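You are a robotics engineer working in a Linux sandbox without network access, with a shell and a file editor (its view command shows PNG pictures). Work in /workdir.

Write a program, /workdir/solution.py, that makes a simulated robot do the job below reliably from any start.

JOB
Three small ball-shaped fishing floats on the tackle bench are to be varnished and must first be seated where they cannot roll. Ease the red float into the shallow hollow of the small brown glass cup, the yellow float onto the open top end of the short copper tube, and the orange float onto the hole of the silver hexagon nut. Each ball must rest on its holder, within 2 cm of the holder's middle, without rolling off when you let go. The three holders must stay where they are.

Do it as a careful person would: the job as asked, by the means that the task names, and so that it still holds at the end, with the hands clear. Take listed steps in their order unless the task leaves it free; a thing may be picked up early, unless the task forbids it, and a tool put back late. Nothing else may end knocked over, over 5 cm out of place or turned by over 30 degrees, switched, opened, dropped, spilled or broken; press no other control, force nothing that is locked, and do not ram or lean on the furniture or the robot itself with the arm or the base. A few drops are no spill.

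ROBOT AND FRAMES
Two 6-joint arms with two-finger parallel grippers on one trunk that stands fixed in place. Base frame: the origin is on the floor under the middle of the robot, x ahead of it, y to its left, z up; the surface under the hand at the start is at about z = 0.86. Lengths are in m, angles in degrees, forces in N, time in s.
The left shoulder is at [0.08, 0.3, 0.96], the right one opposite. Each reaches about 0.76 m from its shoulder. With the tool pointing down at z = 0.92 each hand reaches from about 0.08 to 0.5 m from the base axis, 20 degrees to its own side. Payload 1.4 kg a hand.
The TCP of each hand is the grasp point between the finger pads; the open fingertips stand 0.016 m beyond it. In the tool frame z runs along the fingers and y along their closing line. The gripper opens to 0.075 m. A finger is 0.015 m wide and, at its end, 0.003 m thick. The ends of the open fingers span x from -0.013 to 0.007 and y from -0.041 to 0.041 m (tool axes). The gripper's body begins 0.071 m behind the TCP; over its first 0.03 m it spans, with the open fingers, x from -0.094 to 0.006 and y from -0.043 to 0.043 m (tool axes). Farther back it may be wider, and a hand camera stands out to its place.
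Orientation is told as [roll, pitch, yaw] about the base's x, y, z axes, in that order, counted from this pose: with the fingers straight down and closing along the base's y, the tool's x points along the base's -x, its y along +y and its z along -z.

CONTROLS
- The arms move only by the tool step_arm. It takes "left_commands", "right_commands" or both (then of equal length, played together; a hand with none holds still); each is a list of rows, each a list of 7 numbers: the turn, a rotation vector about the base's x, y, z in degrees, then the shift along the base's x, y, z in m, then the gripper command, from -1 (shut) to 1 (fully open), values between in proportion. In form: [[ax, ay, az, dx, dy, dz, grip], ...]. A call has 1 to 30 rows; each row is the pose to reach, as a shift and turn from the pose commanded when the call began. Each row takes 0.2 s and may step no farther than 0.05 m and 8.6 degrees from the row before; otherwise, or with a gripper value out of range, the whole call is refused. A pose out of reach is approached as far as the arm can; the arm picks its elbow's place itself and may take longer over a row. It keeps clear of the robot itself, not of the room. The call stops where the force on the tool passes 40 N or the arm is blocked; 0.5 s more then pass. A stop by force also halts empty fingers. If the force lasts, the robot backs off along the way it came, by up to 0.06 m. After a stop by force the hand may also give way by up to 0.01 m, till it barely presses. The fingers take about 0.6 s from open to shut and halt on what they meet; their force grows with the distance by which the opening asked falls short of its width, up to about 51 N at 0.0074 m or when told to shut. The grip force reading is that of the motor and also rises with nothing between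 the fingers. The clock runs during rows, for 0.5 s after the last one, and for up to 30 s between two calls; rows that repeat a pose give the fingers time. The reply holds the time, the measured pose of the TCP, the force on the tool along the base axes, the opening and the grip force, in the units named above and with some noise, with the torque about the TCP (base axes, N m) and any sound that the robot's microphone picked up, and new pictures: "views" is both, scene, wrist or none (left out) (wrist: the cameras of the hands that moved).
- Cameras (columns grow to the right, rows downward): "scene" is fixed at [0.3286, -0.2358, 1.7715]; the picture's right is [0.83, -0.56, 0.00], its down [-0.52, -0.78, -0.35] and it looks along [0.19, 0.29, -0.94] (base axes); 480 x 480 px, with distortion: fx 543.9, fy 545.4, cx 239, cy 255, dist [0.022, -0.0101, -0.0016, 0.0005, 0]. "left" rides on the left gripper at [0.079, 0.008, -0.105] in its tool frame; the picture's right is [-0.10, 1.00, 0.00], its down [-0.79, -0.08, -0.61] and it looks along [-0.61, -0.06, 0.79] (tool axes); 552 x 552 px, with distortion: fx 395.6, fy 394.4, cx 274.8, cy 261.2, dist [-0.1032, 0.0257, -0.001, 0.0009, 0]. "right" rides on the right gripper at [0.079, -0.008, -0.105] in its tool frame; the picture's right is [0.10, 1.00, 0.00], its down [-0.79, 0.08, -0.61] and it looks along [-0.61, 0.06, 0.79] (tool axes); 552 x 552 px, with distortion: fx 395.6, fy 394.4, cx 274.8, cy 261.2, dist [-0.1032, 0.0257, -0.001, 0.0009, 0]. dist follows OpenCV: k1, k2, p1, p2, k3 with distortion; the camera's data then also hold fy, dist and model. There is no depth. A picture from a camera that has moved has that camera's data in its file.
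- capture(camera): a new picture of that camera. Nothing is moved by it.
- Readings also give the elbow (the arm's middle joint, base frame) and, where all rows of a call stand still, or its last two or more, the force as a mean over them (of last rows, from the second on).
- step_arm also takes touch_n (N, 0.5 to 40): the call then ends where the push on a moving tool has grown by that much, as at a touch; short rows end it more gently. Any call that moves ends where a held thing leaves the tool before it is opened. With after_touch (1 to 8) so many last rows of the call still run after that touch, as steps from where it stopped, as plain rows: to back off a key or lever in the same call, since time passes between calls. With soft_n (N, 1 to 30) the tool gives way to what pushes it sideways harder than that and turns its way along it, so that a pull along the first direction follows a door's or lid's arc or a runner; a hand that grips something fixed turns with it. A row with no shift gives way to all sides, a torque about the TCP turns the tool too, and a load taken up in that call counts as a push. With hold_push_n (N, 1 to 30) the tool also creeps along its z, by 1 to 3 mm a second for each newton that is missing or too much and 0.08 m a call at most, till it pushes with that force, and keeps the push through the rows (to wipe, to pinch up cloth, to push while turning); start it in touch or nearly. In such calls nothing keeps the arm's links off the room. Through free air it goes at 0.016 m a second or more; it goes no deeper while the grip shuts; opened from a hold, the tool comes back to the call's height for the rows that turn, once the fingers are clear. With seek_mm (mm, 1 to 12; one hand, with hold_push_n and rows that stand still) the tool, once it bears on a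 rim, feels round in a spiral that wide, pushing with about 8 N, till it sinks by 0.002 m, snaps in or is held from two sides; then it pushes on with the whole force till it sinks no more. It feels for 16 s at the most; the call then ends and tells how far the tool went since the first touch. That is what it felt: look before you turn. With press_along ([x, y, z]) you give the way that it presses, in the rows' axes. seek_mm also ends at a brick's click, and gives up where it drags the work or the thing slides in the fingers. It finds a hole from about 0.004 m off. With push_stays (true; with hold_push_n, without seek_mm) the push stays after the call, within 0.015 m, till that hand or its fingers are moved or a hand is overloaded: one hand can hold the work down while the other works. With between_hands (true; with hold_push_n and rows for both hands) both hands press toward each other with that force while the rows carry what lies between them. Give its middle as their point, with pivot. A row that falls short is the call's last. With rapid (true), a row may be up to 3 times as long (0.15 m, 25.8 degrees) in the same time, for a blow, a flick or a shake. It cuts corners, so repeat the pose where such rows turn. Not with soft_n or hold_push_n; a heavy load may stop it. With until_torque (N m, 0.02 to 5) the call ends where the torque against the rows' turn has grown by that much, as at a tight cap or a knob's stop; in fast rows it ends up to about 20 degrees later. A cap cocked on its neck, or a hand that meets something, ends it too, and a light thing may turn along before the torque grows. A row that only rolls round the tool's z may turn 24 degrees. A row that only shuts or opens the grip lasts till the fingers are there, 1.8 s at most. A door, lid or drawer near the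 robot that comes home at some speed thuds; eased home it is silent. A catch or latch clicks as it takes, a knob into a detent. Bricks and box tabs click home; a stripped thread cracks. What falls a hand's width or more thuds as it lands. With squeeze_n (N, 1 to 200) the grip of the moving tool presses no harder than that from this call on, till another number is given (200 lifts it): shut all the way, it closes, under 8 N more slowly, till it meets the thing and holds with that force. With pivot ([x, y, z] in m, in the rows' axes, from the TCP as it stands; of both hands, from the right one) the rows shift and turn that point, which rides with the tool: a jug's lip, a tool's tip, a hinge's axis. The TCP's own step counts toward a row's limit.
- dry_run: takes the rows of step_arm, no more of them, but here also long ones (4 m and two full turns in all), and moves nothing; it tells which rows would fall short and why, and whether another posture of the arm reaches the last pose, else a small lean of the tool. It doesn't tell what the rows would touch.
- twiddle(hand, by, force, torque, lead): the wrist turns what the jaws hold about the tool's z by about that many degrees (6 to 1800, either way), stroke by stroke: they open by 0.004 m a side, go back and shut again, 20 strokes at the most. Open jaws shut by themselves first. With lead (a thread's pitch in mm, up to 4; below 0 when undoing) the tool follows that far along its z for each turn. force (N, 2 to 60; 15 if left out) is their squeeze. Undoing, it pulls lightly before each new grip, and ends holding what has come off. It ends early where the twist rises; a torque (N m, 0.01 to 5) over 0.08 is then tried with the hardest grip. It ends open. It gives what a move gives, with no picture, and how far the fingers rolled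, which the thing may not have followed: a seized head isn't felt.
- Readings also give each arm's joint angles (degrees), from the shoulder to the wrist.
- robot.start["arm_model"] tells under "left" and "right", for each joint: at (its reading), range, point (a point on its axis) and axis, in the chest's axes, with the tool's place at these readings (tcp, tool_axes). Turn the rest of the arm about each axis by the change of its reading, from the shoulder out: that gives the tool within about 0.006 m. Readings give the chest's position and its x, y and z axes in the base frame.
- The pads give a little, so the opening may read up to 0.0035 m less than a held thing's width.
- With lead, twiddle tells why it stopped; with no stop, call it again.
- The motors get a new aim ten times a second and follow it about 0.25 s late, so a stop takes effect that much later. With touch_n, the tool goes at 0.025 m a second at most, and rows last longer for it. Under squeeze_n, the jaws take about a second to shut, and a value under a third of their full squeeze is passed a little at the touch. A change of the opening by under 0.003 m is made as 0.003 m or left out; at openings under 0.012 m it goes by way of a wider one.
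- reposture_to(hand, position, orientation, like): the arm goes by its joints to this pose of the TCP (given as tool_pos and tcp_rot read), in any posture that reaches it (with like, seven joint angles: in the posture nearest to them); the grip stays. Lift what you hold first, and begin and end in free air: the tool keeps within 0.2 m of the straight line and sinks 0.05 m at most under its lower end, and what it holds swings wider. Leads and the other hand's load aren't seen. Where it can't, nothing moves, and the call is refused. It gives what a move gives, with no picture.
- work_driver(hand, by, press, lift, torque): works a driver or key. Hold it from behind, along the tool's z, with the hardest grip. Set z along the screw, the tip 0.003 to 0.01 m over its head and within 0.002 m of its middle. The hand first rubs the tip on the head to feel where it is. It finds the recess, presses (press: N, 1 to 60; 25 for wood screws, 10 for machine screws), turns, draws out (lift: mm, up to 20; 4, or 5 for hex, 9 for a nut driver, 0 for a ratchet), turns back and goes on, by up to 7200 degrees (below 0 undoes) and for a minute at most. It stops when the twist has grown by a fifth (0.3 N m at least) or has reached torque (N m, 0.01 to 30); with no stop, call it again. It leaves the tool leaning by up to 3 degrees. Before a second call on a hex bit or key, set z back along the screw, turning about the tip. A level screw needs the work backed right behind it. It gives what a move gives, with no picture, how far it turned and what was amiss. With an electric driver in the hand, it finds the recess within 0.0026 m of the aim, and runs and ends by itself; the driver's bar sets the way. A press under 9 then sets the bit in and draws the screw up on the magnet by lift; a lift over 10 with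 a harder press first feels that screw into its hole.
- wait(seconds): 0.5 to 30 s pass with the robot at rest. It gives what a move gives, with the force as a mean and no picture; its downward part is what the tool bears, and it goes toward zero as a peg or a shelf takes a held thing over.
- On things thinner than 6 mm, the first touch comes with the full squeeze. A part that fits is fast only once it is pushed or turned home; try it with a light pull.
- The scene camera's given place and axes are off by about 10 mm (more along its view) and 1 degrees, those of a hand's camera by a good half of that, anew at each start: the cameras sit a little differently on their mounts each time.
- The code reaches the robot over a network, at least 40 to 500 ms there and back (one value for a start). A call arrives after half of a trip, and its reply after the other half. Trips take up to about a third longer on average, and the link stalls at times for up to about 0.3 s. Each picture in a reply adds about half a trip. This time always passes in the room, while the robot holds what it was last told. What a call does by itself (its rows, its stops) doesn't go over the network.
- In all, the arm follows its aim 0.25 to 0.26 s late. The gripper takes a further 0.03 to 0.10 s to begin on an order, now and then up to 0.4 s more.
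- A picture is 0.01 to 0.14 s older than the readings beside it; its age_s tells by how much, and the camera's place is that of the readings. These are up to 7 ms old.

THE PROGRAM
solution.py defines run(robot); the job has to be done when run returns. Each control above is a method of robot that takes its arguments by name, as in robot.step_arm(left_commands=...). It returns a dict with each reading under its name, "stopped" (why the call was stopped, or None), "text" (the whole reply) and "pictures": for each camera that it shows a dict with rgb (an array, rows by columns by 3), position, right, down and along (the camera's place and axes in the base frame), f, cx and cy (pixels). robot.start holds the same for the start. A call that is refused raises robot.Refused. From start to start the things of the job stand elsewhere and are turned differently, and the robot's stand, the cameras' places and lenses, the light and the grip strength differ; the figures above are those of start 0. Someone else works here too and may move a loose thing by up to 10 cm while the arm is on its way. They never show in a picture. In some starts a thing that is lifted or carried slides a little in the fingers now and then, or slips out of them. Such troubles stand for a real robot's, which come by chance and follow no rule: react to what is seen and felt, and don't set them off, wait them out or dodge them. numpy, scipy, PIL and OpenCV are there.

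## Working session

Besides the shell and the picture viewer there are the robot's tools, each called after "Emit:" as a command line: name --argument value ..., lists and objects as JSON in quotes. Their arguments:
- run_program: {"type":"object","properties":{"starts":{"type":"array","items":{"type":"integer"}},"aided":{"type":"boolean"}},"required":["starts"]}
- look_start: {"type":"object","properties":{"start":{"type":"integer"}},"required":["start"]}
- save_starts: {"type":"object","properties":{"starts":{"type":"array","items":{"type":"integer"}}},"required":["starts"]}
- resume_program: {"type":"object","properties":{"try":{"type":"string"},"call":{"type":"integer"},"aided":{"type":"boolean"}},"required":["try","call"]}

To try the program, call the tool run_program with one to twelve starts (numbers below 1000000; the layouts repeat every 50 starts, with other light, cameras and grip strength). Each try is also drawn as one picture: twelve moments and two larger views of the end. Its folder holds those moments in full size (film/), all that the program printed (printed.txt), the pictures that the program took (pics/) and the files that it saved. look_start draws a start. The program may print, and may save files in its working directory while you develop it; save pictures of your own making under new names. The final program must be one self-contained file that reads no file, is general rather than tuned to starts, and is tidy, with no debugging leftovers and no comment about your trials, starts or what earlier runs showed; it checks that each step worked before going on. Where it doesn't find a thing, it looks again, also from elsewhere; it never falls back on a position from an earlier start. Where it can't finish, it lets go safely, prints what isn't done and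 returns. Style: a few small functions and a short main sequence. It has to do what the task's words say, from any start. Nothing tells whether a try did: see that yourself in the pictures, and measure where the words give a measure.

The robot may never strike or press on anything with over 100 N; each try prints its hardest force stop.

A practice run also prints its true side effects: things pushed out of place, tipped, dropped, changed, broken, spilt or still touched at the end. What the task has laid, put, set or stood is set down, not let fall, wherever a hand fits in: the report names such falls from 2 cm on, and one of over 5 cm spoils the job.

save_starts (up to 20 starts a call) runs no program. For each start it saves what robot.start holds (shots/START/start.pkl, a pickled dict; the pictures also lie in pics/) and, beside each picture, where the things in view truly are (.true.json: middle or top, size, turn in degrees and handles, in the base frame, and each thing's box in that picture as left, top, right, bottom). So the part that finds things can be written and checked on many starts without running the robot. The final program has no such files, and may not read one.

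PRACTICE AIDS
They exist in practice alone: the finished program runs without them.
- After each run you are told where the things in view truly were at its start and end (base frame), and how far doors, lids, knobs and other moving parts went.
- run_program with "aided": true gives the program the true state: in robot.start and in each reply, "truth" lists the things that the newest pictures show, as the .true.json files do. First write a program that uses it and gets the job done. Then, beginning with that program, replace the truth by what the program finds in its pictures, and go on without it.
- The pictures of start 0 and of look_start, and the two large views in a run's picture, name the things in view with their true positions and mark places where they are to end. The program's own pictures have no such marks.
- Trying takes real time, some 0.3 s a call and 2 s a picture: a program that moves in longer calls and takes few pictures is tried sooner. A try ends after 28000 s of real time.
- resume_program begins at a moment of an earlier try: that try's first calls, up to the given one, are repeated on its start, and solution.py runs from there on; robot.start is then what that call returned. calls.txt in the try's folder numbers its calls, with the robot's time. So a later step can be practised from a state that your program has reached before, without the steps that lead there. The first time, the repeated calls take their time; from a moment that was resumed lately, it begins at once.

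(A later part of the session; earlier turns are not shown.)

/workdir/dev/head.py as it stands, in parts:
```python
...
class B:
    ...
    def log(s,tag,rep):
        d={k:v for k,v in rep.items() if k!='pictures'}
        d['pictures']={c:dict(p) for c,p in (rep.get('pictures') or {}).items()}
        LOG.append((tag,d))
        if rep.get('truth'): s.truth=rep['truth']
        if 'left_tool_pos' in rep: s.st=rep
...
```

View /workdir/dev/m0.png

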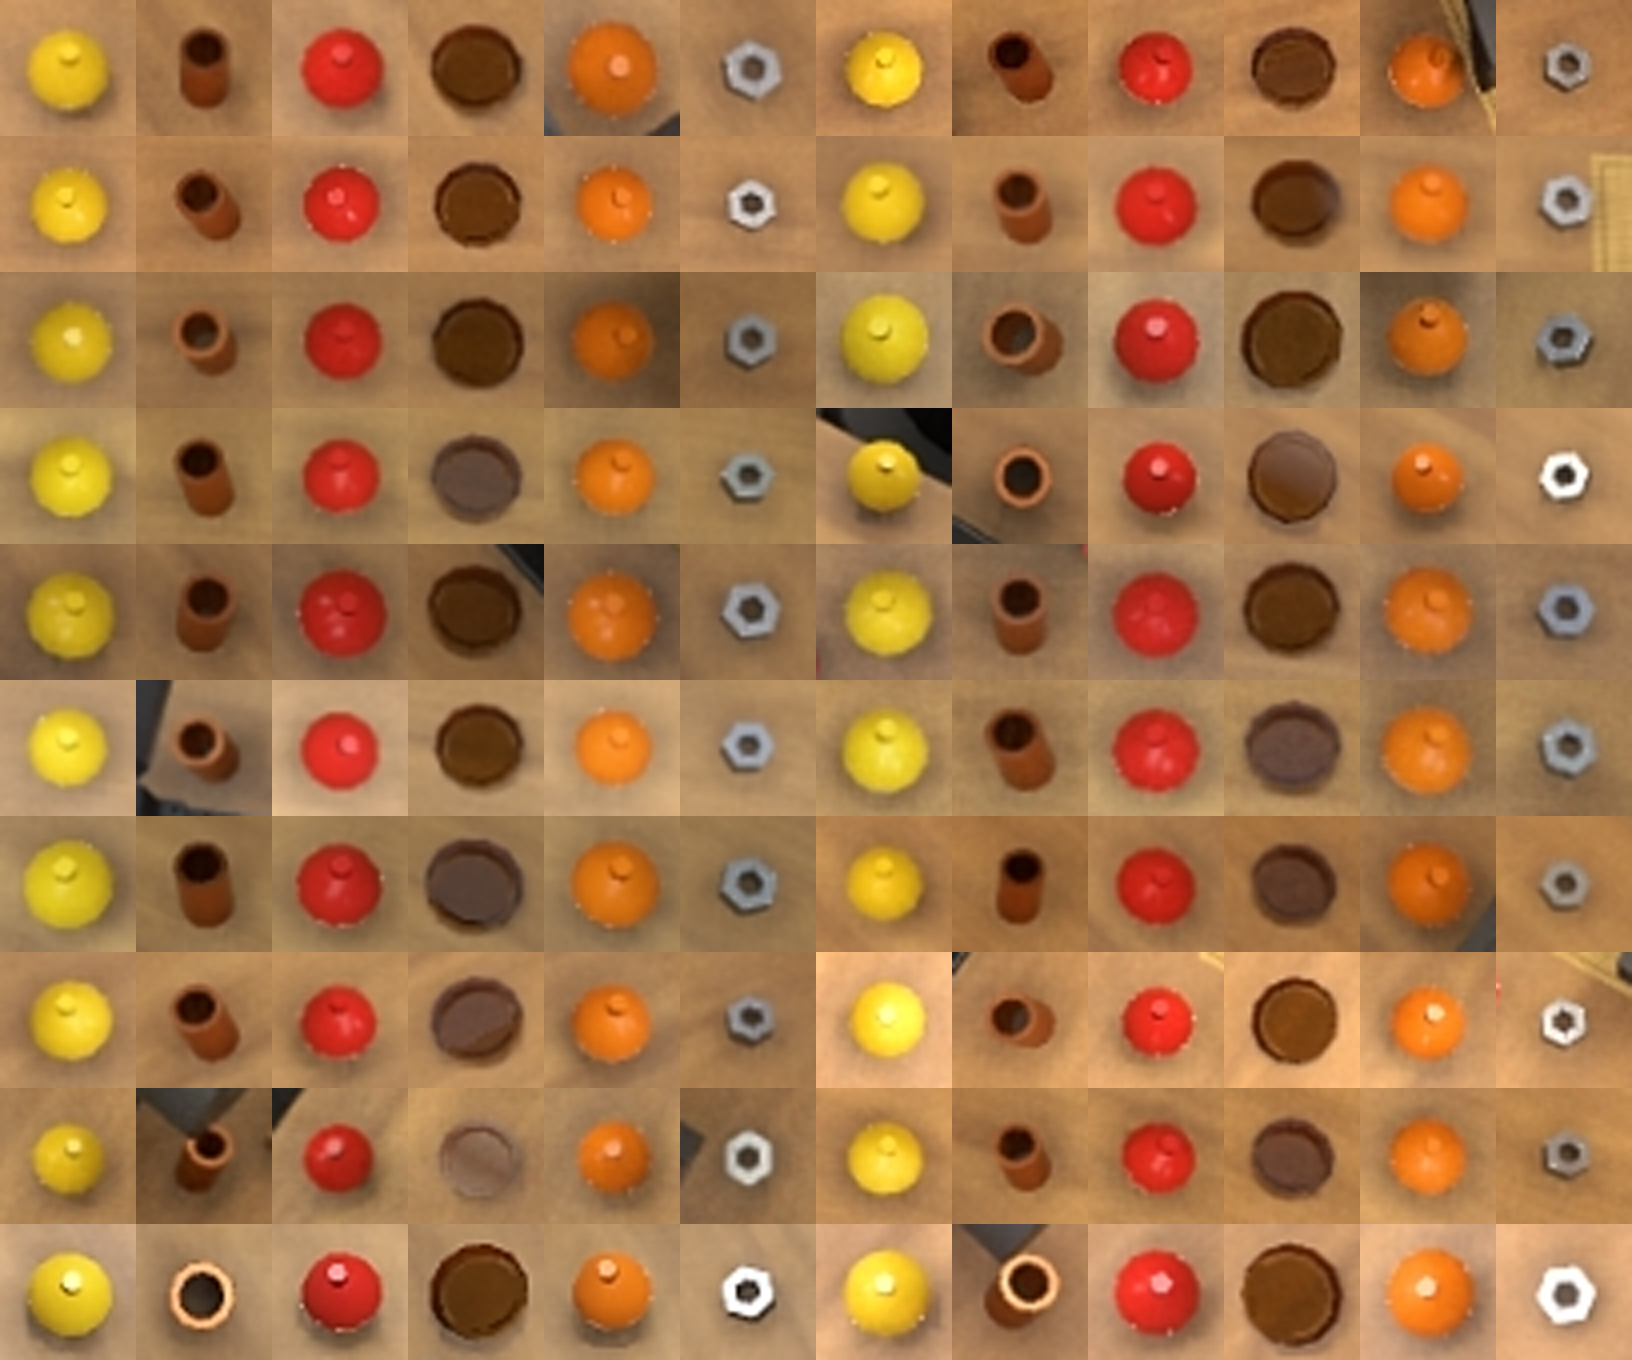

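```bash
cd /workdir; cat > dev/cam.py <<'E'
import numpy as np, cv2, pickle, json
BENCH_Z=.86
def project(pic,pts):
    d=np.asarray(pts,float)-pic['position']
    z=np.maximum(d@pic['along'],1e-3); x=d@pic['right']/z; y=d@pic['down']/z
    k1,k2,p1,p2,_=pic['dist']; r2=np.minimum(x*x+y*y,2.0); g=1+k1*r2+k2*r2*r2
    u=x*g+2*p1*x*y+p2*(r2+2*x*x); v=y*g+p1*(r2+2*y*y)+2*p2*x*y
    return np.stack([u*pic['f']+pic['cx'],v*pic['fy']+pic['cy']],-1)
def ray(pic,uv):
    K=np.array([[pic['f'],0,pic['cx']],[0,pic['fy'],pic['cy']],[0,0,1]])
    n=cv2.undistortPoints(np.asarray(uv,float).reshape(-1,1,2),K,np.asarray(pic['dist'],float))[:,0]
    d=n[:,:1]*pic['right']+n[:,1:]*pic['down']+pic['along']
    return (d/np.linalg.norm(d,axis=1,keepdims=True)).reshape(np.shape(uv)[:-1]+(3,))
def sample(img,uv):
    uv=np.asarray(uv,np.float32)
    return cv2.remap(img,uv[...,0],uv[...,1],cv2.INTER_LINEAR,borderMode=cv2.BORDER_REPLICATE)
NAMES=['yellow','tube','red','cup','orange','nut']
def load(s):
    st=pickle.load(open(f'/workdir/shots/{s}/start.pkl','rb'))
    t=json.load(open(f'/workdir/shots/{s}/pics/000_scene.true.json'))['things']
    return st,dict(zip(NAMES,t))
E
python3 - <<'E'
import sys; sys.path.insert(0,'dev')
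from cam import *
np.set_printoptions(precision=2,suppress=True,linewidth=200)
ang=np.linspace(0,2*np.pi,24,endpoint=False); C=np.stack([np.cos(ang),np.sin(ang),0*ang],1)
out={n:[] for n in NAMES}
for s in range(20):
    st,T=load(s); p=st['pictures']['scene']; im=p['rgb'].astype(np.float32)
    errs=[]
    for n,t in T.items():
        b=t['box']; d=ray(p,[(b[0]+b[2])/2,(b[1]+b[3])/2]); X=p['position']+d*(t['centre'][2]-p['position'][2])/d[2]
        errs.append((X-t['centre'])[:2]*1000)
        top={'tube':.894,'cup':.872,'nut':.87}.get(n,.878)
        X=X.copy(); X[2]=top
        ring=lambda r: np.median(sample(im,project(p,X+C*r)[None])[0],0)
        rr={'tube':(.003,.0105,.03),'cup':(.008,.018,.026),'nut':(.002,.0085,.017)}.get(n,(.006,.012,.024))
        o=ring(rr[2]); out[n].append(np.r_[o,ring(rr[0]),ring(rr[1])])
    errs=np.array(errs); print(s,'mean err',errs.mean(0),'spread',np.abs(errs-errs.mean(0)).max(0))
for n in NAMES:
    A=np.array(out[n]); print(n)
    f=lambda c:np.log(c+12)
    for k in (3,6):
        D=f(A[:,k:k+3])-f(A[:,:3]); F=np.stack([D.mean(1),D[:,0]-D[:,1],D[:,1]-D[:,2]],1)
        print('   lum,rg,gb  min',F.min(0),'med',np.median(F,0),'max',F.max(0))
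A=np.array(out['cup'])[:,:3]; print(A.T); print(np.array(out['cup'])[8])
E
```

```text
0 mean err [ 5.87 -1.93] spread [7.23 3.14]
1 mean err [6.49 8.16] spread [4.07 0.83]
2 mean err [24.62 -9.53] spread [3.9  3.04]
3 mean err [  0.1 -20.2] spread [2.37 3.66]
4 mean err [-18.5  -11.47] spread [3.17 1.86]
5 mean err [ -4.37 -10.72] spread [3.16 1.71]
6 mean err [-13.52  18.68] spread [2.04 3.31]
7 mean err [10.46 -9.16] spread [0.96 1.21]
8 mean err [10.   -6.54] spread [1.95 1.77]
9 mean err [ 3.72 -3.41] spread [1.33 2.91]
10 mean err [-19.51   2.55] spread [0.87 1.17]
11 mean err [-2.7   9.51] spread [2.87 2.97]
12 mean err [11.44 -0.48] spread [5.06 4.86]
13 mean err [-9.49 -4.16] spread [1.78 3.74]
14 mean err [-19.97  -3.62] spread [2.78 3.4 ]
15 mean err [ 3.16 12.77] spread [3.21 2.58]
16 mean err [2.37 8.93] spread [2.62 4.6 ]
17 mean err [ 2.52 11.65] spread [2.69 2.41]
18 mean err [ 7.18 -3.02] spread [3.   1.05]
19 mean err [-17.83  -7.12] spread [4.04 1.98]
yellow
   lum,rg,gb  min [-0.14 -0.24  0.64] med [ 0.05 -0.09  1.05] max [ 0.25 -0.03  1.28]
   lum,rg,gb  min [-0.17 -0.16  0.93] med [-0.06 -0.06  1.18] max [ 0.16 -0.02  1.3 ]
tube
   lum,rg,gb  min [-1.74 -0.03 -0.16] med [-1.38  0.4   0.26] max [-1.01  0.62  0.4 ]
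   lum,rg,gb  min [-0.72 -0.04 -0.03] med [-0.36  0.19  0.09] max [0.36 0.3  0.26]
red
   lum,rg,gb  min [-0.71  1.03 -0.19] med [-0.49  1.12 -0.11] max [-0.33  1.21  0.02]
   lum,rg,gb  min [-0.75  1.08 -0.11] med [-0.61  1.13 -0.02] max [-0.48  1.16  0.15]
cup
   lum,rg,gb  min [-0.99  0.02 -0.21] med [-0.83  0.23  0.39] max [-0.25  0.27  0.63]
   lum,rg,gb  min [-1.18 -0.01 -0.17] med [-0.89  0.24  0.35] max [-0.16  0.45  0.69]
orange
   lum,rg,gb  min [-0.38  0.23  0.59] med [-0.17  0.35  0.89] max [0.01 0.42 1.1 ]
   lum,rg,gb  min [-0.43  0.33  0.85] med [-0.3   0.39  0.96] max [-0.1   0.42  1.12]
nut
   lum,rg,gb  min [-0.76 -0.13 -0.2 ] med [-0.53 -0.08 -0.17] max [-0.38 -0.05 -0.13]
   lum,rg,gb  min [ 0.14 -0.25 -0.36] med [ 0.26 -0.22 -0.34] max [ 0.62 -0.18 -0.26]
[[179.14 179.56 151.   161.8  128.36 179.19 148.21 180.01 173.83 171.68 189.05 171.   164.34 171.84 163.34 169.57 154.63 226.2  173.3  199.59]
 [131.79 130.29 112.5  126.48  93.1  142.97 115.44 135.21 133.16 136.16 133.16 124.85 130.78 128.02 125.08 131.69 106.97 167.21 122.09 149.41]
 [ 86.92  83.97  73.65  80.13  59.39  99.57  76.83  89.01  89.03  96.08  82.44  78.8   91.87  86.32  88.28  85.91  63.66 109.86  72.58 107.16]]
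[173.83 133.16  89.03 129.36  95.91  71.23 138.8  107.26  81.75]
```

```bash
cd /workdir; cat > dev/scene.py <<'E'
from cam import *
CELL=.0015
XS=np.arange(.27,.80,CELL); YS=np.arange(-.48,.48,CELL)
TOP={'cup':.012,'tube':.034,'nut':.010}
PAINT={'red':(1.13,-.02),'yellow':(-.07,1.15),'orange':(.39,.95)}
def tones(rgb):
    r,g,b=np.log(rgb.astype(np.float32)+12).transpose(2,0,1)
    return np.dstack([(r+g+b)/3,r-g,g-b])
def ramp(v,a,b): return np.clip((v-a)/(b-a),0,1)
def grid(z):
    X,Y=np.meshgrid(XS,YS,indexing='ij'); return np.dstack([X,Y,np.full_like(X,z)])
def bench_relative(pic):
    T=tones(pic['rgb'])
    mid=sample(T,project(pic,grid(BENCH_Z)[100:280:4,180:460:4])).reshape(-1,3)
    return T-np.median(mid,0)
def top_view(pic,T,z):
    uv=project(pic,grid(z)).astype(np.float32)
    return cv2.remap(T,uv[...,0],uv[...,1],cv2.INTER_LINEAR,borderValue=(-3,-1,-1))
def spokes(V,r,n=12):
    out=[]
    for a in np.arange(n)*2*np.pi/n:
        M=np.float32([[1,0,r/CELL*np.cos(a)],[0,1,r/CELL*np.sin(a)]])
        out.append(cv2.warpAffine(V,M,V.shape[1::-1],borderMode=cv2.BORDER_REPLICATE))
    return np.array(out)
def benchlike(V):
    return ramp(V[...,0],-.75,-.55)*ramp(abs(V[...,1]),.15,.1)*ramp(V[...,2],-.2,-.14)*ramp(V[...,2],.5,.4)
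def painted(V,name):
    rg,gb=PAINT[name]
    return ramp(np.hypot((V[...,1]-rg)/(.45 if name=='red' else .2),(V[...,2]-gb)/.5),1.2,.8)
def score(pic,T,name,lift=0):
    if name in PAINT:
        V=top_view(pic,T,BENCH_Z+.018+lift); P=painted(V,name)
        return (spokes(P,.006).mean(0)+spokes(P,.012).mean(0))/2-2*spokes(P,.022).mean(0)
    V=top_view(pic,T,BENCH_Z+TOP[name]); B=benchlike(V)
    if name=='cup':
        inner,outer=spokes(V,.018),spokes(V,.0235)
        step=outer[...,0]-inner[...,0]+.7*abs(outer[...,2]-inner[...,2])
        edge=np.sort(ramp(step,.03,.2),0)[:8].mean(0)
        fill=spokes(V,.008)
        plain=(ramp(fill[...,1],.6,.4)*ramp(fill[...,1],-.2,-.1)).mean(0)
        return edge*plain*ramp(spokes(B,.028).mean(0),.3,.6)
    hole=spokes(V,.003 if name=='tube' else .002).mean(0)
    if name=='tube':
        rim=spokes(V,.0105)
        ring=(ramp(rim[...,0]-hole[...,0],.15,.45)*ramp(rim[...,1],-.15,-.05)*ramp(rim[...,1],.8,.6)).mean(0)
        dark=ramp(spokes(V[...,0],.0055),-.5,-.9).mean(0)
        copper=ramp(np.sort(spokes(V[...,1],.012),0)[-5:].mean(0),.05,.15)
        return ring*dark*copper*ramp(spokes(B,.019).mean(0),.1,.3)*ramp(spokes(B,.04).mean(0),.3,.5)
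    rim=spokes(V,.0085)
    ring=(ramp(-rim[...,1]-rim[...,2],.2,.4)*ramp(rim[...,0]-hole[...,0],.1,.4)).mean(0)
    return ring*ramp(spokes(B,.017).mean(0),.4,.8)
def peak(S):
    S=cv2.GaussianBlur(S,(0,0),1); i,j=np.unravel_index(S.argmax(),S.shape); return np.array([XS[i],YS[j]]),S[i,j]
if __name__=='__main__':
    import time
    for s in range(20):
        st,Tr=load(s); p=st['pictures']['scene']; t0=time.time(); T=bench_relative(p); line=''
        for n,t in Tr.items():
            b=t['box']; d=ray(p,[(b[0]+b[2])/2,(b[1]+b[3])/2]); X=(p['position']+d*(t['centre'][2]-p['position'][2])/d[2])[:2]
            S=score(p,T,n); near=np.hypot(XS[:,None]-X[0],YS[None]-X[1])<.012
            a,v=peak(S*near); f,w=peak(S*~(np.hypot(XS[:,None]-X[0],YS[None]-X[1])<.025))
            line+=' | %s %.2f e%.0f f%.2f'%(n,v,np.linalg.norm(a-X)*1000,w)+(' %s'%f.round(2) if w>.3 else '')
        print(s,line,'%.1fs'%(time.time()-t0))
E
cd dev; python3 scene.py
```

```text
0  | yellow 0.99 e1 f0.00 | tube 0.96 e2 f0.73 [ 0.74 -0.26] | red 0.98 e1 f0.58 [0.48 0.18] | cup 0.99 e2 f0.95 [0.52 0.02] | orange 0.92 e2 f0.64 [ 0.77 -0.25] | nut 0.93 e1 f0.30 [0.36 0.42] 0.9s
1  | yellow 0.98 e2 f0.00 | tube 0.96 e0 f0.68 [ 0.74 -0.14] | red 0.96 e3 f0.16 | cup 0.98 e1 f0.90 [0.52 0.1 ] | orange 0.97 e2 f0.56 [0.62 0.1 ] | nut 0.93 e1 f0.19 0.6s
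2  | yellow 0.91 e1 f0.00 | tube 0.86 e2 f0.67 [ 0.77 -0.2 ] | red 1.00 e1 f0.37 [0.47 0.23] | cup 0.99 e2 f0.90 [ 0.44 -0.02] | orange 0.99 e1 f0.44 [ 0.58 -0.1 ] | nut 0.93 e1 f0.22 0.6s
3  | yellow 1.00 e0 f0.01 | tube 0.96 e2 f0.38 [0.77 0.36] | red 0.99 e2 f0.41 [0.48 0.23] | cup 0.98 e3 f0.94 [ 0.45 -0.  ] | orange 0.97 e1 f0.34 [0.7  0.17] | nut 0.93 e2 f0.12 0.7s
4  | yellow 0.98 e1 f0.00 | tube 0.94 e2 f0.57 [0.76 0.37] | red 0.96 e1 f0.42 [0.36 0.23] | cup 0.98 e3 f0.92 [0.45 0.05] | orange 0.87 e2 f0.12 | nut 0.93 e1 f0.16 0.6s
5  | yellow 0.94 e3 f0.00 | tube 0.60 e0 f0.64 [0.79 0.32] | red 0.93 e1 f0.30 | cup 0.99 e0 f0.83 [0.42 0.04] | orange 0.98 e1 f0.51 [ 0.77 -0.21] | nut 0.93 e2 f0.20 0.6s
6  | yellow 0.99 e1 f0.02 | tube 0.95 e1 f0.54 [ 0.78 -0.23] | red 0.99 e1 f0.48 [0.46 0.2 ] | cup 0.98 e3 f0.89 [0.42 0.04] | orange 0.98 e1 f0.35 [0.63 0.19] | nut 0.93 e1 f0.26 0.8s
7  | yellow 0.91 e1 f0.01 | tube 0.96 e0 f0.36 [ 0.75 -0.06] | red 0.97 e1 f0.28 | cup 0.99 e1 f0.80 [ 0.42 -0.17] | orange 0.88 e1 f0.22 | nut 0.94 e1 f0.22 0.6s
8  | yellow 0.92 e1 f0.00 | tube 0.93 e2 f0.33 [0.53 0.23] | red 0.85 e1 f0.27 | cup 0.64 e3 f0.92 [0.51 0.03] | orange 0.82 e1 f0.40 [0.53 0.24] | nut 0.96 e2 f0.16 0.6s
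9  | yellow 0.87 e1 f0.00 | tube 0.56 e1 f0.61 [ 0.75 -0.17] | red 0.92 e1 f0.21 | cup 0.96 e1 f0.88 [0.47 0.1 ] | orange 0.92 e2 f0.57 [ 0.67 -0.07] | nut 0.91 e2 f0.28 0.7s
10  | yellow 0.92 e0 f0.03 | tube 0.96 e2 f0.62 [ 0.75 -0.16] | red 0.96 e1 f0.26 | cup 0.98 e2 f0.70 [ 0.39 -0.23] | orange 0.88 e1 f0.35 [ 0.75 -0.19] | nut 0.91 e2 f0.16 0.6s
11  | yellow 0.99 e2 f0.00 | tube 0.94 e1 f0.57 [ 0.79 -0.13] | red 0.99 e2 f0.25 | cup 1.00 e1 f0.91 [0.48 0.11] | orange 0.97 e2 f0.27 | nut 0.92 e1 f0.33 [ 0.41 -0.25] 0.6s
12  | yellow 0.97 e2 f0.00 | tube 0.91 e2 f0.56 [ 0.77 -0.17] | red 0.90 e2 f0.14 | cup 0.97 e1 f0.93 [0.53 0.06] | orange 0.95 e1 f0.48 [0.62 0.04] | nut 0.90 e1 f0.31 [ 0.37 -0.41] 0.6s
13  | yellow 0.88 e1 f0.00 | tube 0.87 e2 f0.53 [0.49 0.41] | red 0.89 e1 f0.18 | cup 0.97 e0 f0.77 [ 0.43 -0.15] | orange 0.90 e2 f0.27 | nut 0.96 e2 f0.19 0.6s
14  | yellow 0.99 e1 f0.01 | tube 0.93 e1 f0.62 [ 0.72 -0.19] | red 1.00 e1 f0.62 [0.42 0.22] | cup 0.99 e0 f0.88 [0.45 0.08] | orange 0.94 e1 f0.45 [ 0.75 -0.19] | nut 0.93 e1 f0.19 0.6s
15  | yellow 0.86 e2 f0.00 | tube 0.97 e1 f0.58 [0.79 0.35] | red 0.97 e1 f0.24 | cup 0.99 e1 f0.78 [ 0.51 -0.01] | orange 0.86 e2 f0.56 [ 0.78 -0.18] | nut 0.92 e1 f0.19 0.7s
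16  | yellow 0.99 e2 f0.01 | tube 0.97 e2 f0.45 [0.7  0.18] | red 1.00 e1 f0.38 [0.48 0.24] | cup 0.98 e3 f0.96 [0.49 0.09] | orange 0.99 e2 f0.50 [0.71 0.19] | nut 0.92 e2 f0.14 0.7s
17  | yellow 0.49 e4 f0.00 | tube 0.96 e2 f0.65 [ 0.79 -0.18] | red 0.96 e2 f0.21 | cup 0.97 e0 f0.80 [ 0.42 -0.18] | orange 0.75 e2 f0.50 [0.61 0.07] | nut 0.90 e2 f0.20 0.6s
18  | yellow 0.69 e1 f0.03 | tube 0.96 e3 f0.39 [0.72 0.37] | red 0.97 e2 f0.41 [0.41 0.23] | cup 0.99 e3 f0.87 [ 0.45 -0.09] | orange 0.77 e2 f0.23 | nut 0.90 e1 f0.27 0.6s
19  | yellow 0.79 e1 f0.00 | tube 0.74 e3 f0.38 [0.6  0.18] | red 0.87 e2 f0.33 [0.42 0.24] | cup 0.99 e2 f0.88 [0.43 0.01] | orange 0.74 e2 f0.67 [0.6  0.17] | nut 0.94 e0 f0.19 0.6s
```

```bash
cd /workdir; cat > dev/exp4.py <<'E'
import numpy as np, pickle, cv2
from scipy.spatial.transform import Rotation as Rot
UP=np.array([0,0,1.]); BENCH_Z=.86
DOWNWARD=np.diag([-1.,1,-1])
TOP={'cup':.012,'tube':.034,'nut':.010}
RAD={'cup':.02,'tube':.012,'nut':.012}
GRASP=np.array([0,0,.008])
BASE={'left':np.array([.06,.3,.96]),'right':np.array([.06,-.3,.96])}
LOG=[]
def unit(v): return v/np.linalg.norm(v)
def tool_axes(heading,lean): return (Rot.from_euler('z',heading,degrees=True)*Rot.from_euler('y',-lean,degrees=True)).as_matrix()@DOWNWARD
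def outward(hand,p): return unit((p-BASE[hand])*[1,1,0])
def stretch(hand,tcp,axes):
    wrist=tcp+axes@[-.0436,0,-.1665]; out=outward(hand,wrist)
    along=unit(out*(axes[:,2]@out)+UP*axes[2,2])
    return np.linalg.norm(wrist-.074*along-BASE[hand]-.02*out)
def approach(axes,slope=42):
    return unit(axes[:,2]*[1,1,0])*np.sin(np.radians(slope))-UP*np.cos(np.radians(slope))
PARTS=np.array([[.079,0,-.105,.024],[.04,0,-.11,.012],[0,.032,.008,.008],[0,-.032,.008,.008],[0,.04,-.03,.012],[0,-.04,-.03,.012],[0,.05,-.075,.012],[0,-.05,-.075,.012]])
def clearance(tcp,axes,things):
    pts=(tcp+PARTS[:,:3]@axes.T)[None]-np.array([0,.02,.04])[:,None,None]*approach(axes)
    r=np.tile(PARTS[:,3],3); pts=pts.reshape(-1,3)
    side=np.linalg.norm(pts[:,None,:2]-things[:,:2],axis=2)-things[:,2]; over=pts[:,None,2]-things[:,3]
    gap=np.hypot(np.maximum(side,0),np.maximum(over,0))+np.minimum(np.maximum(side,over),0)-r[:,None]
    return min(gap.min(),pts[0,2]-BENCH_Z-r[0])
def options(hand,spot,things):
    out=outward(hand,spot); az=np.degrees(np.arctan2(out[1],out[0])); res=[]
    for lean in range(26,63,2):
        for swing in range(-40,41,10):
            axes=tool_axes(az+swing,lean); tcp=spot-axes@GRASP
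            s=stretch(hand,tcp,axes)
            if s>.513: continue
            c=clearance(tcp,axes,things)
            cost=(max(0,.02-c)/.006)**2+(max(0,s-.495)/.012)**2+(swing/30)**2+((lean-34)/15)**2
            res.append((cost,lean,swing,c,s,axes))
    return res
class B:
    def __init__(s,robot):
        s.r=robot; s.grip={'left':1,'right':1}; s.T={}
        t=robot.start['truth']
        for n,x in zip(['yellow','tube','red','cup','orange','nut'],t): s.T[n]=dict(x)
        s.extra=[np.array(x['centre']) for x in t if x['name']=='paint brush']
        s.log('start',None,robot.start)
    def log(s,tag,h,rep):
        for n,x in s.T.items():
            c=[y for y in rep.get('truth') or [] if y['name']==x['name']]
            if not c: continue
            ref=np.array(x['centre'])
            if getattr(s,'held',None)==n: ref=np.array(rep[s.hand+'_tool_pos'])
            y=min(c,key=lambda y:np.linalg.norm(ref-y['centre']))
            if np.linalg.norm(ref-y['centre'])<.03 or x['name']!='bobber' or (len(c)==3 and not any(np.linalg.norm(np.array(z['centre'])-y['centre'])<.01 for m,z in s.T.items() if m!=n)): s.T[n]=dict(y)
        d={k:v for k,v in rep.items() if k not in('pictures','arm_model')}
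        d['pictures']={c:dict(p) for c,p in (rep.get('pictures') or {}).items()}
        d['T']={n:dict(x) for n,x in s.T.items()}; d['hand']=h
        LOG.append((tag,d))
        if 'left_tool_pos' in rep: s.st=rep
    def at(s,n): return np.array(s.T[n]['centre'])
    def pose(s,h):
        return np.array(s.st[h+'_tool_pos']), Rot.from_euler('xyz',s.st[h+'_tcp_rot'],degrees=True).as_matrix()@DOWNWARD
    def move(s,h,p,R=None,grip=None,step=.03,tag='',hold=1,**kw):
        p0,Rc=s.pose(h)
        if grip is not None: s.grip[h]=grip
        rv=np.zeros(3) if R is None else Rot.from_matrix(R@Rc.T).as_rotvec(degrees=True)
        d=np.array(p)-p0
        n=int(max(1,np.ceil(np.linalg.norm(d)/step),np.ceil(np.linalg.norm(rv)/6)))
        rows=[[*(rv*k/n),*(d*k/n),s.grip[h]] for k in range(1,n+1)]
        rows+=rows[-1:]*hold
        rep=s.r.step_arm(**{h+'_commands':[[float(v) for v in r] for r in rows]},**kw)
        s.log(tag,h,rep)
        p1,R1=s.pose(h); o=outward(h,p1); e=(p1-p)*1000
        say(tag,h,'err r,l,z',np.round([e@o,e@np.cross(UP,o),e[2]],1),'F',rep[h+'_wrist_force'],'w',rep[h+'_grip_width'],rep['stopped'])
        return rep
    def swing(s,h,deg,**kw):
        p,R=s.pose(h); o=outward(h,p); S=BASE[h]+.02*o
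        Q=Rot.from_rotvec(np.cross(o,UP)*np.radians(deg)).as_matrix()
        return s.move(h,S+Q@(p-S),Q@R,step=.02,**kw)
    def things(s,skip):
        o=[[*s.at(n)[:2],RAD.get(n,.016),s.T[n]['foot_top_z'][1]+(0 if n in RAD else .006)] for n in s.T if n not in skip]
        for c in s.extra: o+=[[c[0],c[1]+k,.015+.1*max(k,0),.877] for k in np.arange(-.1,.11,.02)]
        return np.array(o)
    def park(s,h):
        sg=1 if h=='left' else -1
        s.move(h,BASE[h]+[.23,sg*.13,.03],tool_axes(sg*30,10),step=.045,tag='park')
OUT=[]
def say(*a): OUT.append(' '.join(map(str,a)))
def run(robot):
    b=B(robot)
    try:
        for h in BASE:
            b.move(h,b.pose(h)[0]+.09*UP,tag='raise',views='wrist'); b.park(h)
        b.log('survey',None,robot.capture(camera='scene'))
        for ball,holder in (('red','cup'),('yellow','tube'),('orange','nut')):
            seat=np.r_[b.at(holder)[:2],BENCH_Z+TOP[holder]+.016]
            best=None
            for h in BASE:
                A=options(h,b.at(ball),b.things([ball])); P=options(h,seat,b.things([ball,holder]))
                for a in A:
                    for p in P:
                        c=a[0]+p[0]+((a[1]-p[1])/5)**2
                        if best is None or c<best[0]: best=(c,h,a,p)
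            c,h,a,p=best; print(ball,h,'cost %.1f'%c,'pick',np.round(a[1:5],3),'place',np.round(p[1:5],3))
            R=a[5]; d=approach(R)
            b.move(h,b.at(ball)-R@GRASP-.13*d,R,grip=.6,step=.04,tag=ball+' pre')
            for dist in (.085,.04,.015,0):
                b.move(h,b.at(ball)-R@GRASP-dist*d,step=.015,tag=ball+' pick%g'%dist,views='wrist')
            b.move(h,b.pose(h)[0],tag=ball+' shut',grip=-1,hold=5,squeeze_n=10,views='wrist')
            b.held=ball; b.hand=h
            b.swing(h,8,tag=ball+' lift',views='wrist')
            R=p[5]; d=approach(R)
            b.move(h,seat-R@GRASP-.13*d,R,tag=ball+' carry',views='wrist')
            for dist in (.085,.04,.015,.005,0):
                seat=np.r_[b.at(holder)[:2],BENCH_Z+TOP[holder]+.016]
                b.move(h,b.pose(h)[0]+seat-b.at(ball)-dist*d,step=.012,tag=ball+' place%g'%dist,views='wrist')
            say('before',np.round((b.at(ball)-seat)*1000),'tilt',b.T[ball]['tilt'])
            b.held=None
            b.move(h,b.pose(h)[0],tag=ball+' open',grip=.4,hold=3,views='wrist')
            b.swing(h,4,tag=ball+' clear',views='wrist')
            b.move(h,b.pose(h)[0]-.08*d,tag=ball+' back',views='wrist')
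            print('  after',np.round((b.at(ball)-seat)*1000),'tilt',b.T[ball]['tilt'],OUT[-4])
            b.park(h)
            b.log('survey',None,robot.capture(camera='scene'))
    finally:
        for t,d in LOG:
            for p in d['pictures'].values(): p['rgb']=cv2.imencode('.png',p['rgb'])[1]
        pickle.dump(LOG,open('log.pkl','wb')); open('out.txt','w').write('\n'.join(OUT))
E
cp dev/exp4.py solution.py
```

```text
(no output)
```

Emit:
run_program --starts '[16,8,13]' --aided true

```text
start 16: the program ran to its end; ended at 113 s after 59 calls; force stops 0; side effects: none; picture: runs/005_start16/film.png
truly, at the start (base frame, m): bobber middle [0.485, 0.074, 0.876], turned -26.0 degrees; copper coupler middle [0.72, 0.186, 0.877], turned 86.0 degrees; bobber middle [0.482, -0.117, 0.876], turned 94.0 degrees; caster cup middle [0.71, -0.039, 0.866], turned 116.0 degrees; bobber middle [0.482, -0.21, 0.876], turned -157.0 degrees; hex nut middle [0.594, -0.045, 0.865], turned -103.0 degrees; paint brush middle [0.48, 0.294, 0.868], turned 90.0 degrees; reel cloth middle [0.52, -0.36, 0.86], its own corners [[0.613, -0.457, 0.86], [0.606, -0.257, 0.86], [0.427, -0.263, 0.86], [0.434, -0.463, 0.86]], 100% lying open; sanding block middle [0.52, 0.514, 0.875], turned 90.0 degrees; middle top tackle chest drawer middle [0.665, 0.305, 0.702], slid to 0.0 (shut 0.0, open 0.385); varnish tin middle [0.73, -0.246, 0.895], turned 0.0 degrees; spooler crank middle [0.72, 0.366, 0.977], turned to 0.0 degrees (shut 0.0, open 360.0); reel spool middle [0.52, 0.64, 0.878], turned -90.0 degrees; right top tackle chest drawer middle [0.664, -0.109, 0.703], slid to 0.0 (shut 0.0, open 0.385); reel spool middle [0.52, 0.73, 0.878], turned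 -90.0 degrees
truly, at the end (base frame, m): bobber middle [0.725, 0.19, 0.91], turned -9.0 degrees; copper coupler middle [0.72, 0.186, 0.877], turned 86.0 degrees; bobber middle [0.714, -0.039, 0.888], turned 92.0 degrees; caster cup middle [0.71, -0.039, 0.866], turned 116.0 degrees; bobber middle [0.596, -0.042, 0.886], turned -142.0 degrees; hex nut middle [0.594, -0.045, 0.865], turned -103.0 degrees; paint brush middle [0.48, 0.294, 0.868], turned 90.0 degrees; sanding block middle [0.52, 0.514, 0.875], turned 90.0 degrees; reel cloth middle [0.52, -0.36, 0.86], its own corners [[0.613, -0.457, 0.86], [0.606, -0.257, 0.86], [0.427, -0.263, 0.86], [0.434, -0.463, 0.86]], 100% lying open; reel spool middle [0.52, 0.64, 0.878], turned -90.0 degrees; reel spool middle [0.52, 0.73, 0.878], turned -90.0 degrees; dock sign middle [0.52, -0.73, 0.88], turned -90.0 degrees; spooler crank middle [0.72, 0.366, 0.977], turned to 0.0 degrees (shut 0.0, open 360.0)
truly, parts that move: middle top tackle chest drawer slides from 0 (shut) to 385 (open) mm: 0 at the start, 0 to 0 on the way, 0 at the end; spooler crank turns from 0 (shut) to 360 (open) degrees: 0 at the start, 0 to 0 on the way, 0 at the end; right top tackle chest drawer slides from 0 (shut) to 385 (open) mm: 0 at the start, 0 to 0 on the way, 0 at the end; charger switch turns from 0 (shut) to 50 (open) degrees: -0 at the start, -0 to -0 on the way, -0 at the end; right second tackle chest drawer slides from 0 (shut) to 385 (open) mm: 0 at the start, 0 to 0 on the way, 0 at the end; middle second tackle chest drawer slides from 0 (shut) to 385 (open) mm: 0 at the start, 0 to 0 on the way, 0 at the end; dock lamp switch turns from 0 (shut) to 50 (open) degrees: -0 at the start, -0 to -0 on the way, -0 at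 the end
red right cost 18.6 pick [4.60e+01 0.00e+00 1.40e-02 3.15e-01] place [5.60e+01 0.00e+00 2.00e-03 5.09e-01]
  after [4. 0. 0.] tilt 0 before [1. 0. 3.] tilt 11
yellow left cost 4.3 pick [4.40e+01 0.00e+00 1.80e-02 3.44e-01] place [5.00e+01 0.00e+00 3.80e-02 5.08e-01]
  after [5. 4. 0.] tilt 0 before [4. 5. 1.] tilt 4
orange right cost 0.0 pick [34.     0.     0.042  0.342] place [34.     0.     0.052  0.494]
  after [2. 3. 0.] tilt 0 before [2. 3. 3.] tilt 3

start 8: the program ran to its end; ended at 107 s after 59 calls; force stops 0; side effects: none; picture: runs/005_start8/film.png
truly, at the start (base frame, m): bobber middle [0.504, 0.032, 0.876], turned 46.0 degrees; copper coupler middle [0.519, 0.259, 0.877], turned 130.0 degrees; bobber middle [0.351, -0.088, 0.876], turned 96.0 degrees; caster cup middle [0.416, -0.001, 0.866], turned -96.0 degrees; bobber middle [0.456, -0.105, 0.876], turned 155.0 degrees; hex nut middle [0.545, -0.273, 0.865], turned -55.0 degrees; paint brush middle [0.332, 0.18, 0.868], turned 90.0 degrees; reel cloth middle [0.42, -0.41, 0.86], its own corners [[0.513, -0.507, 0.86], [0.506, -0.307, 0.86], [0.327, -0.313, 0.86], [0.334, -0.513, 0.86]], 100% lying open; sanding block middle [0.372, 0.4, 0.875], turned 90.0 degrees; varnish tin middle [0.582, -0.36, 0.895], turned 0.0 degrees; spooler crank middle [0.62, 0.316, 0.977], turned to 0.0 degrees (shut 0.0, open 360.0); reel spool middle [0.42, 0.59, 0.878], turned -90.0 degrees; dock lamp middle [0.723, -0.431, 1.0], turned -90.0 degrees; battery pack middle [0.77, -0.24, 0.905], turned 0.0 degrees; charger switch middle [0.7, -0.04, 0.879], turned to -0.0 degrees (shut 0.0, open 50.0); battery pack middle [0.82, 0.2, 0.905], turned 0.0 degrees
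truly, at the end (base frame, m): bobber middle [0.52, 0.26, 0.91], turned 75.0 degrees; copper coupler middle [0.519, 0.259, 0.877], turned 130.0 degrees; bobber middle [0.416, -0.002, 0.888], turned 113.0 degrees; caster cup middle [0.416, -0.001, 0.866], turned -96.0 degrees; bobber middle [0.546, -0.274, 0.886], turned 132.0 degrees; hex nut middle [0.545, -0.273, 0.865], turned -55.0 degrees; sanding block middle [0.372, 0.4, 0.875], turned 90.0 degrees; reel cloth middle [0.42, -0.41, 0.86], its own corners [[0.513, -0.507, 0.86], [0.506, -0.307, 0.86], [0.327, -0.313, 0.86], [0.334, -0.513, 0.86]], 100% lying open; reel spool middle [0.42, 0.59, 0.878], turned -90.0 degrees; paint brush middle [0.332, 0.18, 0.868], turned 90.0 degrees; reel spool middle [0.42, 0.68, 0.878], turned -90.0 degrees; varnish tin middle [0.582, -0.36, 0.895], turned 0.0 degrees; spooler crank middle [0.62, 0.316, 0.977], turned to 0.0 degrees (shut 0.0, open 360.0); dock sign middle [0.42, -0.78, 0.88], turned -90.0 degrees; dock lamp middle [0.723, -0.431, 1.0], turned -90.0 degrees
truly, parts that move: spooler crank turns from 0 (shut) to 360 (open) degrees: 0 at the start, 0 to 0 on the way, 0 at the end; charger switch turns from 0 (shut) to 50 (open) degrees: -0 at the start, -0 to -0 on the way, -0 at the end; right top tackle chest drawer slides from 0 (shut) to 385 (open) mm: 0 at the start, 0 to 0 on the way, 0 at the end; dock lamp switch turns from 0 (shut) to 50 (open) degrees: -0 at the start, -0 to -0 on the way, -0 at the end; right second tackle chest drawer slides from 0 (shut) to 385 (open) mm: 0 at the start, 0 to 0 on the way, 0 at the end
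red left cost 0.0 pick [34.     0.     0.042  0.391] place [34.     0.     0.037  0.378]
  after [ 0. -1.  0.] tilt 0 before [ 0. -1.  0.] tilt 0
yellow left cost 0.1 pick [ 3.40e+01 -1.00e+01  1.90e-02  4.24e-01] place [34.     0.     0.065  0.383]
  after [1. 1. 0.] tilt 0 before [1. 0. 1.] tilt 2
orange right cost 0.0 pick [34.     0.     0.042  0.351] place [34.     0.     0.052  0.395]
  after [ 1. -1.  0.] tilt 0 before [ 1. -1.  2.] tilt 1

start 13: the program ran to its end; ended at 111 s after 59 calls; force stops 0; side effects: none; picture: runs/005_start13/film.png
truly, at the start (base frame, m): bobber middle [0.378, 0.023, 0.876], turned 61.0 degrees; copper coupler middle [0.72, 0.118, 0.877], turned 141.0 degrees; bobber middle [0.508, -0.006, 0.876], turned -114.0 degrees; caster cup middle [0.637, 0.043, 0.866], turned -99.0 degrees; bobber middle [0.44, -0.138, 0.876], turned -105.0 degrees; hex nut middle [0.565, -0.086, 0.865], turned -110.0 degrees; reel cloth middle [0.47, -0.31, 0.86], its own corners [[0.563, -0.407, 0.86], [0.556, -0.207, 0.86], [0.377, -0.213, 0.86], [0.384, -0.413, 0.86]], 100% lying open; paint brush middle [0.43, 0.239, 0.868], turned 90.0 degrees; sanding block middle [0.47, 0.459, 0.875], turned 90.0 degrees; varnish tin middle [0.68, -0.301, 0.895], turned 0.0 degrees; middle top tackle chest drawer middle [0.615, 0.355, 0.702], slid to 0.0 (shut 0.0, open 0.385); right top tackle chest drawer middle [0.614, -0.059, 0.703], slid to 0.0 (shut 0.0, open 0.385); dock sign middle [0.47, -0.68, 0.88], turned -90.0 degrees; spooler crank middle [0.67, 0.416, 0.977], turned to 0.0 degrees (shut 0.0, open 360.0); dock lamp middle [0.821, -0.372, 1.0], turned -90.0 degrees
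truly, at the end (base frame, m): bobber middle [0.723, 0.12, 0.91], turned 89.0 degrees; copper coupler middle [0.72, 0.118, 0.877], turned 141.0 degrees; bobber middle [0.639, 0.043, 0.888], turned -94.0 degrees; caster cup middle [0.637, 0.043, 0.866], turned -99.0 degrees; bobber middle [0.565, -0.086, 0.886], turned -105.0 degrees; sanding block middle [0.47, 0.459, 0.875], turned 90.0 degrees; reel cloth middle [0.47, -0.31, 0.86], its own corners [[0.563, -0.407, 0.86], [0.556, -0.207, 0.86], [0.377, -0.213, 0.86], [0.384, -0.413, 0.86]], 100% lying open; paint brush middle [0.43, 0.239, 0.868], turned 90.0 degrees; dock sign middle [0.47, -0.68, 0.88], turned -90.0 degrees; spooler crank middle [0.67, 0.416, 0.977], turned to 0.0 degrees (shut 0.0, open 360.0); varnish tin middle [0.68, -0.301, 0.895], turned 0.0 degrees
truly, parts that move: middle top tackle chest drawer slides from 0 (shut) to 385 (open) mm: 0 at the start, 0 to 0 on the way, 0 at the end; right top tackle chest drawer slides from 0 (shut) to 385 (open) mm: 0 at the start, 0 to 0 on the way, 0 at the end; spooler crank turns from 0 (shut) to 360 (open) degrees: 0 at the start, 0 to 0 on the way, 0 at the end; aerator switch turns from 0 (shut) to 50 (open) degrees: -0 at the start, -0 to -0 on the way, -0 at the end; charger switch turns from 0 (shut) to 50 (open) degrees: -0 at the start, -0 to -0 on the way, -0 at the end; right second tackle chest drawer slides from 0 (shut) to 385 (open) mm: 0 at the start, 0 to 0 on the way, 0 at the end
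red left cost 0.8 pick [ 4.20e+01 -1.00e+01  2.30e-02  4.12e-01] place [4.20e+01 0.00e+00 3.50e-02 4.98e-01]
  after [2. 0. 0.] tilt 0 before [2. 0. 1.] tilt 1
yellow left cost 7.0 pick [4.6e+01 0.0e+00 1.4e-02 2.8e-01] place [5.40e+01 0.00e+00 2.90e-02 5.07e-01]
  after [3. 2. 0.] tilt 0 before [1. 2. 2.] tilt 9
orange right cost 0.0 pick [34.     0.     0.042  0.325] place [34.     0.     0.052  0.453]
  after [0. 0. 0.] tilt 0 before [0. 0. 0.] tilt 0
```

```bash
cd /workdir; cat runs/*_start16/out.txt | head -60
```

```text
raise left err r,l,z [-0.6 -0.2 -7.2] F [1.1, 0.5, -1.3] w 0.075 None
park left err r,l,z [ 1.3 -0.8  6.8] F [2.1, -0.1, 1.2] w 0.075 None
raise right err r,l,z [-0.3 -0.2 -5.7] F [-0.4, 0.6, -2.6] w 0.075 None
park right err r,l,z [ 1.1 -0.5  5.6] F [3.2, -0.8, 2.3] w 0.075 None
red pre right err r,l,z [-0.7  0.3  3.8] F [0.6, -1.8, 0.9] w 0.06 None
red pick0.085 right err r,l,z [-0.3  0.  -0. ] F [-0.1, -1.4, 1.2] w 0.06 None
red pick0.04 right err r,l,z [-3.8  0.6 -5.4] F [-3.7, -2.1, -0.2] w 0.06 None
red pick0.015 right err r,l,z [-0.2  0.5  0.2] F [-3.9, -1.7, -0.3] w 0.06 None
red pick0 right err r,l,z [0.3 0.6 0.5] F [-4.3, -1.0, -0.2] w 0.06 None
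red shut right err r,l,z [ 3.  -0.8  1.5] F [-2.4, -1.9, 1.0] w 0.0296 None
red lift right err r,l,z [-0.4  0.6 -6.9] F [2.0, 0.1, -1.1] w 0.0296 None
red carry right err r,l,z [ 0.5  1.4 11. ] F [-7.5, -2.6, -1.4] w 0.0296 None
red place0.085 right err r,l,z [-2.9 -0.4 -4. ] F [-7.2, -1.2, -2.4] w 0.0296 None
red place0.04 right err r,l,z [ 4.2 -0.5  5.1] F [-7.8, -3.1, -0.2] w 0.0296 None
red place0.015 right err r,l,z [-0.8  0.1 -0.1] F [-13.9, -4.0, -0.9] w 0.0296 None
red place0.005 right err r,l,z [ 1.2 -0.1  0.5] F [-4.9, -1.3, 0.4] w 0.0296 None
red place0 right err r,l,z [ 0.6 -0.1  2.3] F [-7.4, -2.4, -0.2] w 0.0296 None
before [1. 0. 3.] tilt 11
red open right err r,l,z [-0.8  0.2 -5.7] F [3.6, 1.4, 0.9] w 0.0526 None
red clear right err r,l,z [ -1.5  -0.1 -17.5] F [-0.7, -0.1, -2.2] w 0.0526 None
red back right err r,l,z [ 1.9 -0.1  5.7] F [6.6, 3.1, 1.1] w 0.0526 None
park right err r,l,z [ 0.6 -1.3  7.2] F [-1.5, 1.4, -1.0] w 0.0526 None
yellow pre left err r,l,z [-3.7  1.  -2.1] F [-0.7, 1.4, -0.3] w 0.06 None
yellow pick0.085 left err r,l,z [-1.5 -0.   0.4] F [-3.9, 3.6, -1.4] w 0.06 None
yellow pick0.04 left err r,l,z [-0.1 -0.4  1.4] F [-5.6, 3.1, -0.1] w 0.06 None
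yellow pick0.015 left err r,l,z [0.3 0.  0.5] F [-2.8, 2.1, 0.5] w 0.06 None
yellow pick0 left err r,l,z [-0.8 -0.1 -0.5] F [-2.9, 1.1, 0.1] w 0.06 None
yellow shut left err r,l,z [ 1.4 -0.1  0.7] F [-3.2, 1.8, 0.7] w 0.0319 None
yellow lift left err r,l,z [ 1.   0.1 -9.8] F [0.6, 0.5, -2.3] w 0.0319 None
yellow carry left err r,l,z [ 0.5 -3.7 13.1] F [-5.8, 0.2, -2.5] w 0.0319 None
yellow place0.085 left err r,l,z [-2.6 -0.1 -3.1] F [-5.7, 0.2, -2.7] w 0.0319 None
yellow place0.04 left err r,l,z [ 3.1 -1.   3. ] F [-9.4, 0.6, -2.0] w 0.0319 None
yellow place0.015 left err r,l,z [-2.3  2.2 -0.5] F [-8.1, 0.9, -0.9] w 0.0319 None
yellow place0.005 left err r,l,z [3.  0.3 2.5] F [-9.3, 1.0, -0.9] w 0.0319 None
yellow place0 left err r,l,z [4.2 5.  0.2] F [7.9, 0.1, 1.9] w 0.0319 None
before [4. 5. 1.] tilt 4
yellow open left err r,l,z [ -3.4  -0.8 -10.4] F [4.8, -0.5, 1.0] w 0.0528 None
yellow clear left err r,l,z [-1.2 -1.4 -6.8] F [2.3, 0.3, -2.3] w 0.0528 None
yellow back left err r,l,z [5.7 1.5 9.2] F [5.4, -0.5, 0.4] w 0.0528 None
park left err r,l,z [-3.3 -1.   2.6] F [1.3, 0.6, -0.1] w 0.0528 None
orange pre right err r,l,z [-0.3  0.8  4.5] F [1.0, 0.1, 0.9] w 0.0597 None
orange pick0.085 right err r,l,z [-0.   0.4  2. ] F [0.5, 1.3, 1.8] w 0.0597 None
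orange pick0.04 right err r,l,z [-4.9  0.1 -5.4] F [-4.2, -0.3, -0.4] w 0.0597 None
orange pick0.015 right err r,l,z [0.7 0.2 0.5] F [-4.7, -0.7, -0.2] w 0.0597 None
orange pick0 right err r,l,z [-0.5  0.2  0.3] F [-3.7, -1.0, 0.6] w 0.0597 None
orange shut right err r,l,z [ 3.2 -0.5  1. ] F [-3.8, -0.2, -0.5] w 0.031 None
orange lift right err r,l,z [-0.3 -0.2 -8.7] F [2.4, 1.3, -1.4] w 0.031 None
orange carry right err r,l,z [ 0.  -3.1  9.4] F [-6.1, -3.2, -2.9] w 0.031 None
orange place0.085 right err r,l,z [-3.3 -1.3 -0.6] F [-5.6, -3.1, -1.6] w 0.031 None
orange place0.04 right err r,l,z [1.  0.7 0.5] F [-5.1, -4.0, -1.8] w 0.031 None
orange place0.015 right err r,l,z [1.6 1.4 1.7] F [-2.5, -1.2, 1.4] w 0.031 None
orange place0.005 right err r,l,z [-1.6  0.6 -1.7] F [-6.4, -3.2, -0.8] w 0.031 None
orange place0 right err r,l,z [3.4 0.8 2.7] F [-7.4, -3.3, -1.6] w 0.031 None
before [2. 3. 3.] tilt 3
orange open right err r,l,z [ 0.4 -0.2 -0.1] F [-6.6, -3.3, -1.2] w 0.0521 None
orange clear right err r,l,z [ -1.7   0.3 -15.3] F [1.9, 1.0, -0.9] w 0.0521 None
orange back right err r,l,z [6.2 0.2 7.5] F [5.8, 1.9, 3.1] w 0.0521 None
park right err r,l,z [-1.5 -3.3  3.7] F [0.2, 0.8, -1.5] w 0.0521 None
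```

```bash
cd /workdir; cat > dev/data.py <<'E'
import pickle,glob,cv2,numpy as np
def logs(pat):
    for f in sorted(glob.glob(f'/workdir/runs/{pat}/log.pkl')):
        yield f.split('/')[-2],pickle.load(open(f,'rb'))
def pic_of(d,cam=None):
    p=dict(d['pictures'][cam or d['hand']]); p['rgb']=cv2.imdecode(p['rgb'],1); return p
def sheet(ims,cols,out):
    ims=list(ims)
    while len(ims)%cols: ims.append(np.zeros_like(ims[0]))
    cv2.imwrite(out,np.vstack([np.hstack(ims[k:k+cols]) for k in range(0,len(ims),cols)])[...,::-1])
E
python3 - <<'E'
import sys; sys.path.insert(0,'dev')
from data import *
ims=[]
for name,L in logs('005_start1*'):
    for ball in ('red','yellow','orange'):
        for t in ('pick0.085','carry','place0.085','place0.04','place0.015','open','back'):
            d=[d for tag,d in L if tag==ball+' '+t][0]
            im=pic_of(d)['rgb'][:340,140:420][::-1,::-1]
            ims.append(cv2.resize(im,(252,306),interpolation=cv2.INTER_AREA))
sheet(ims,7,'dev/m0.png')
E
```

```text
(no output)
```

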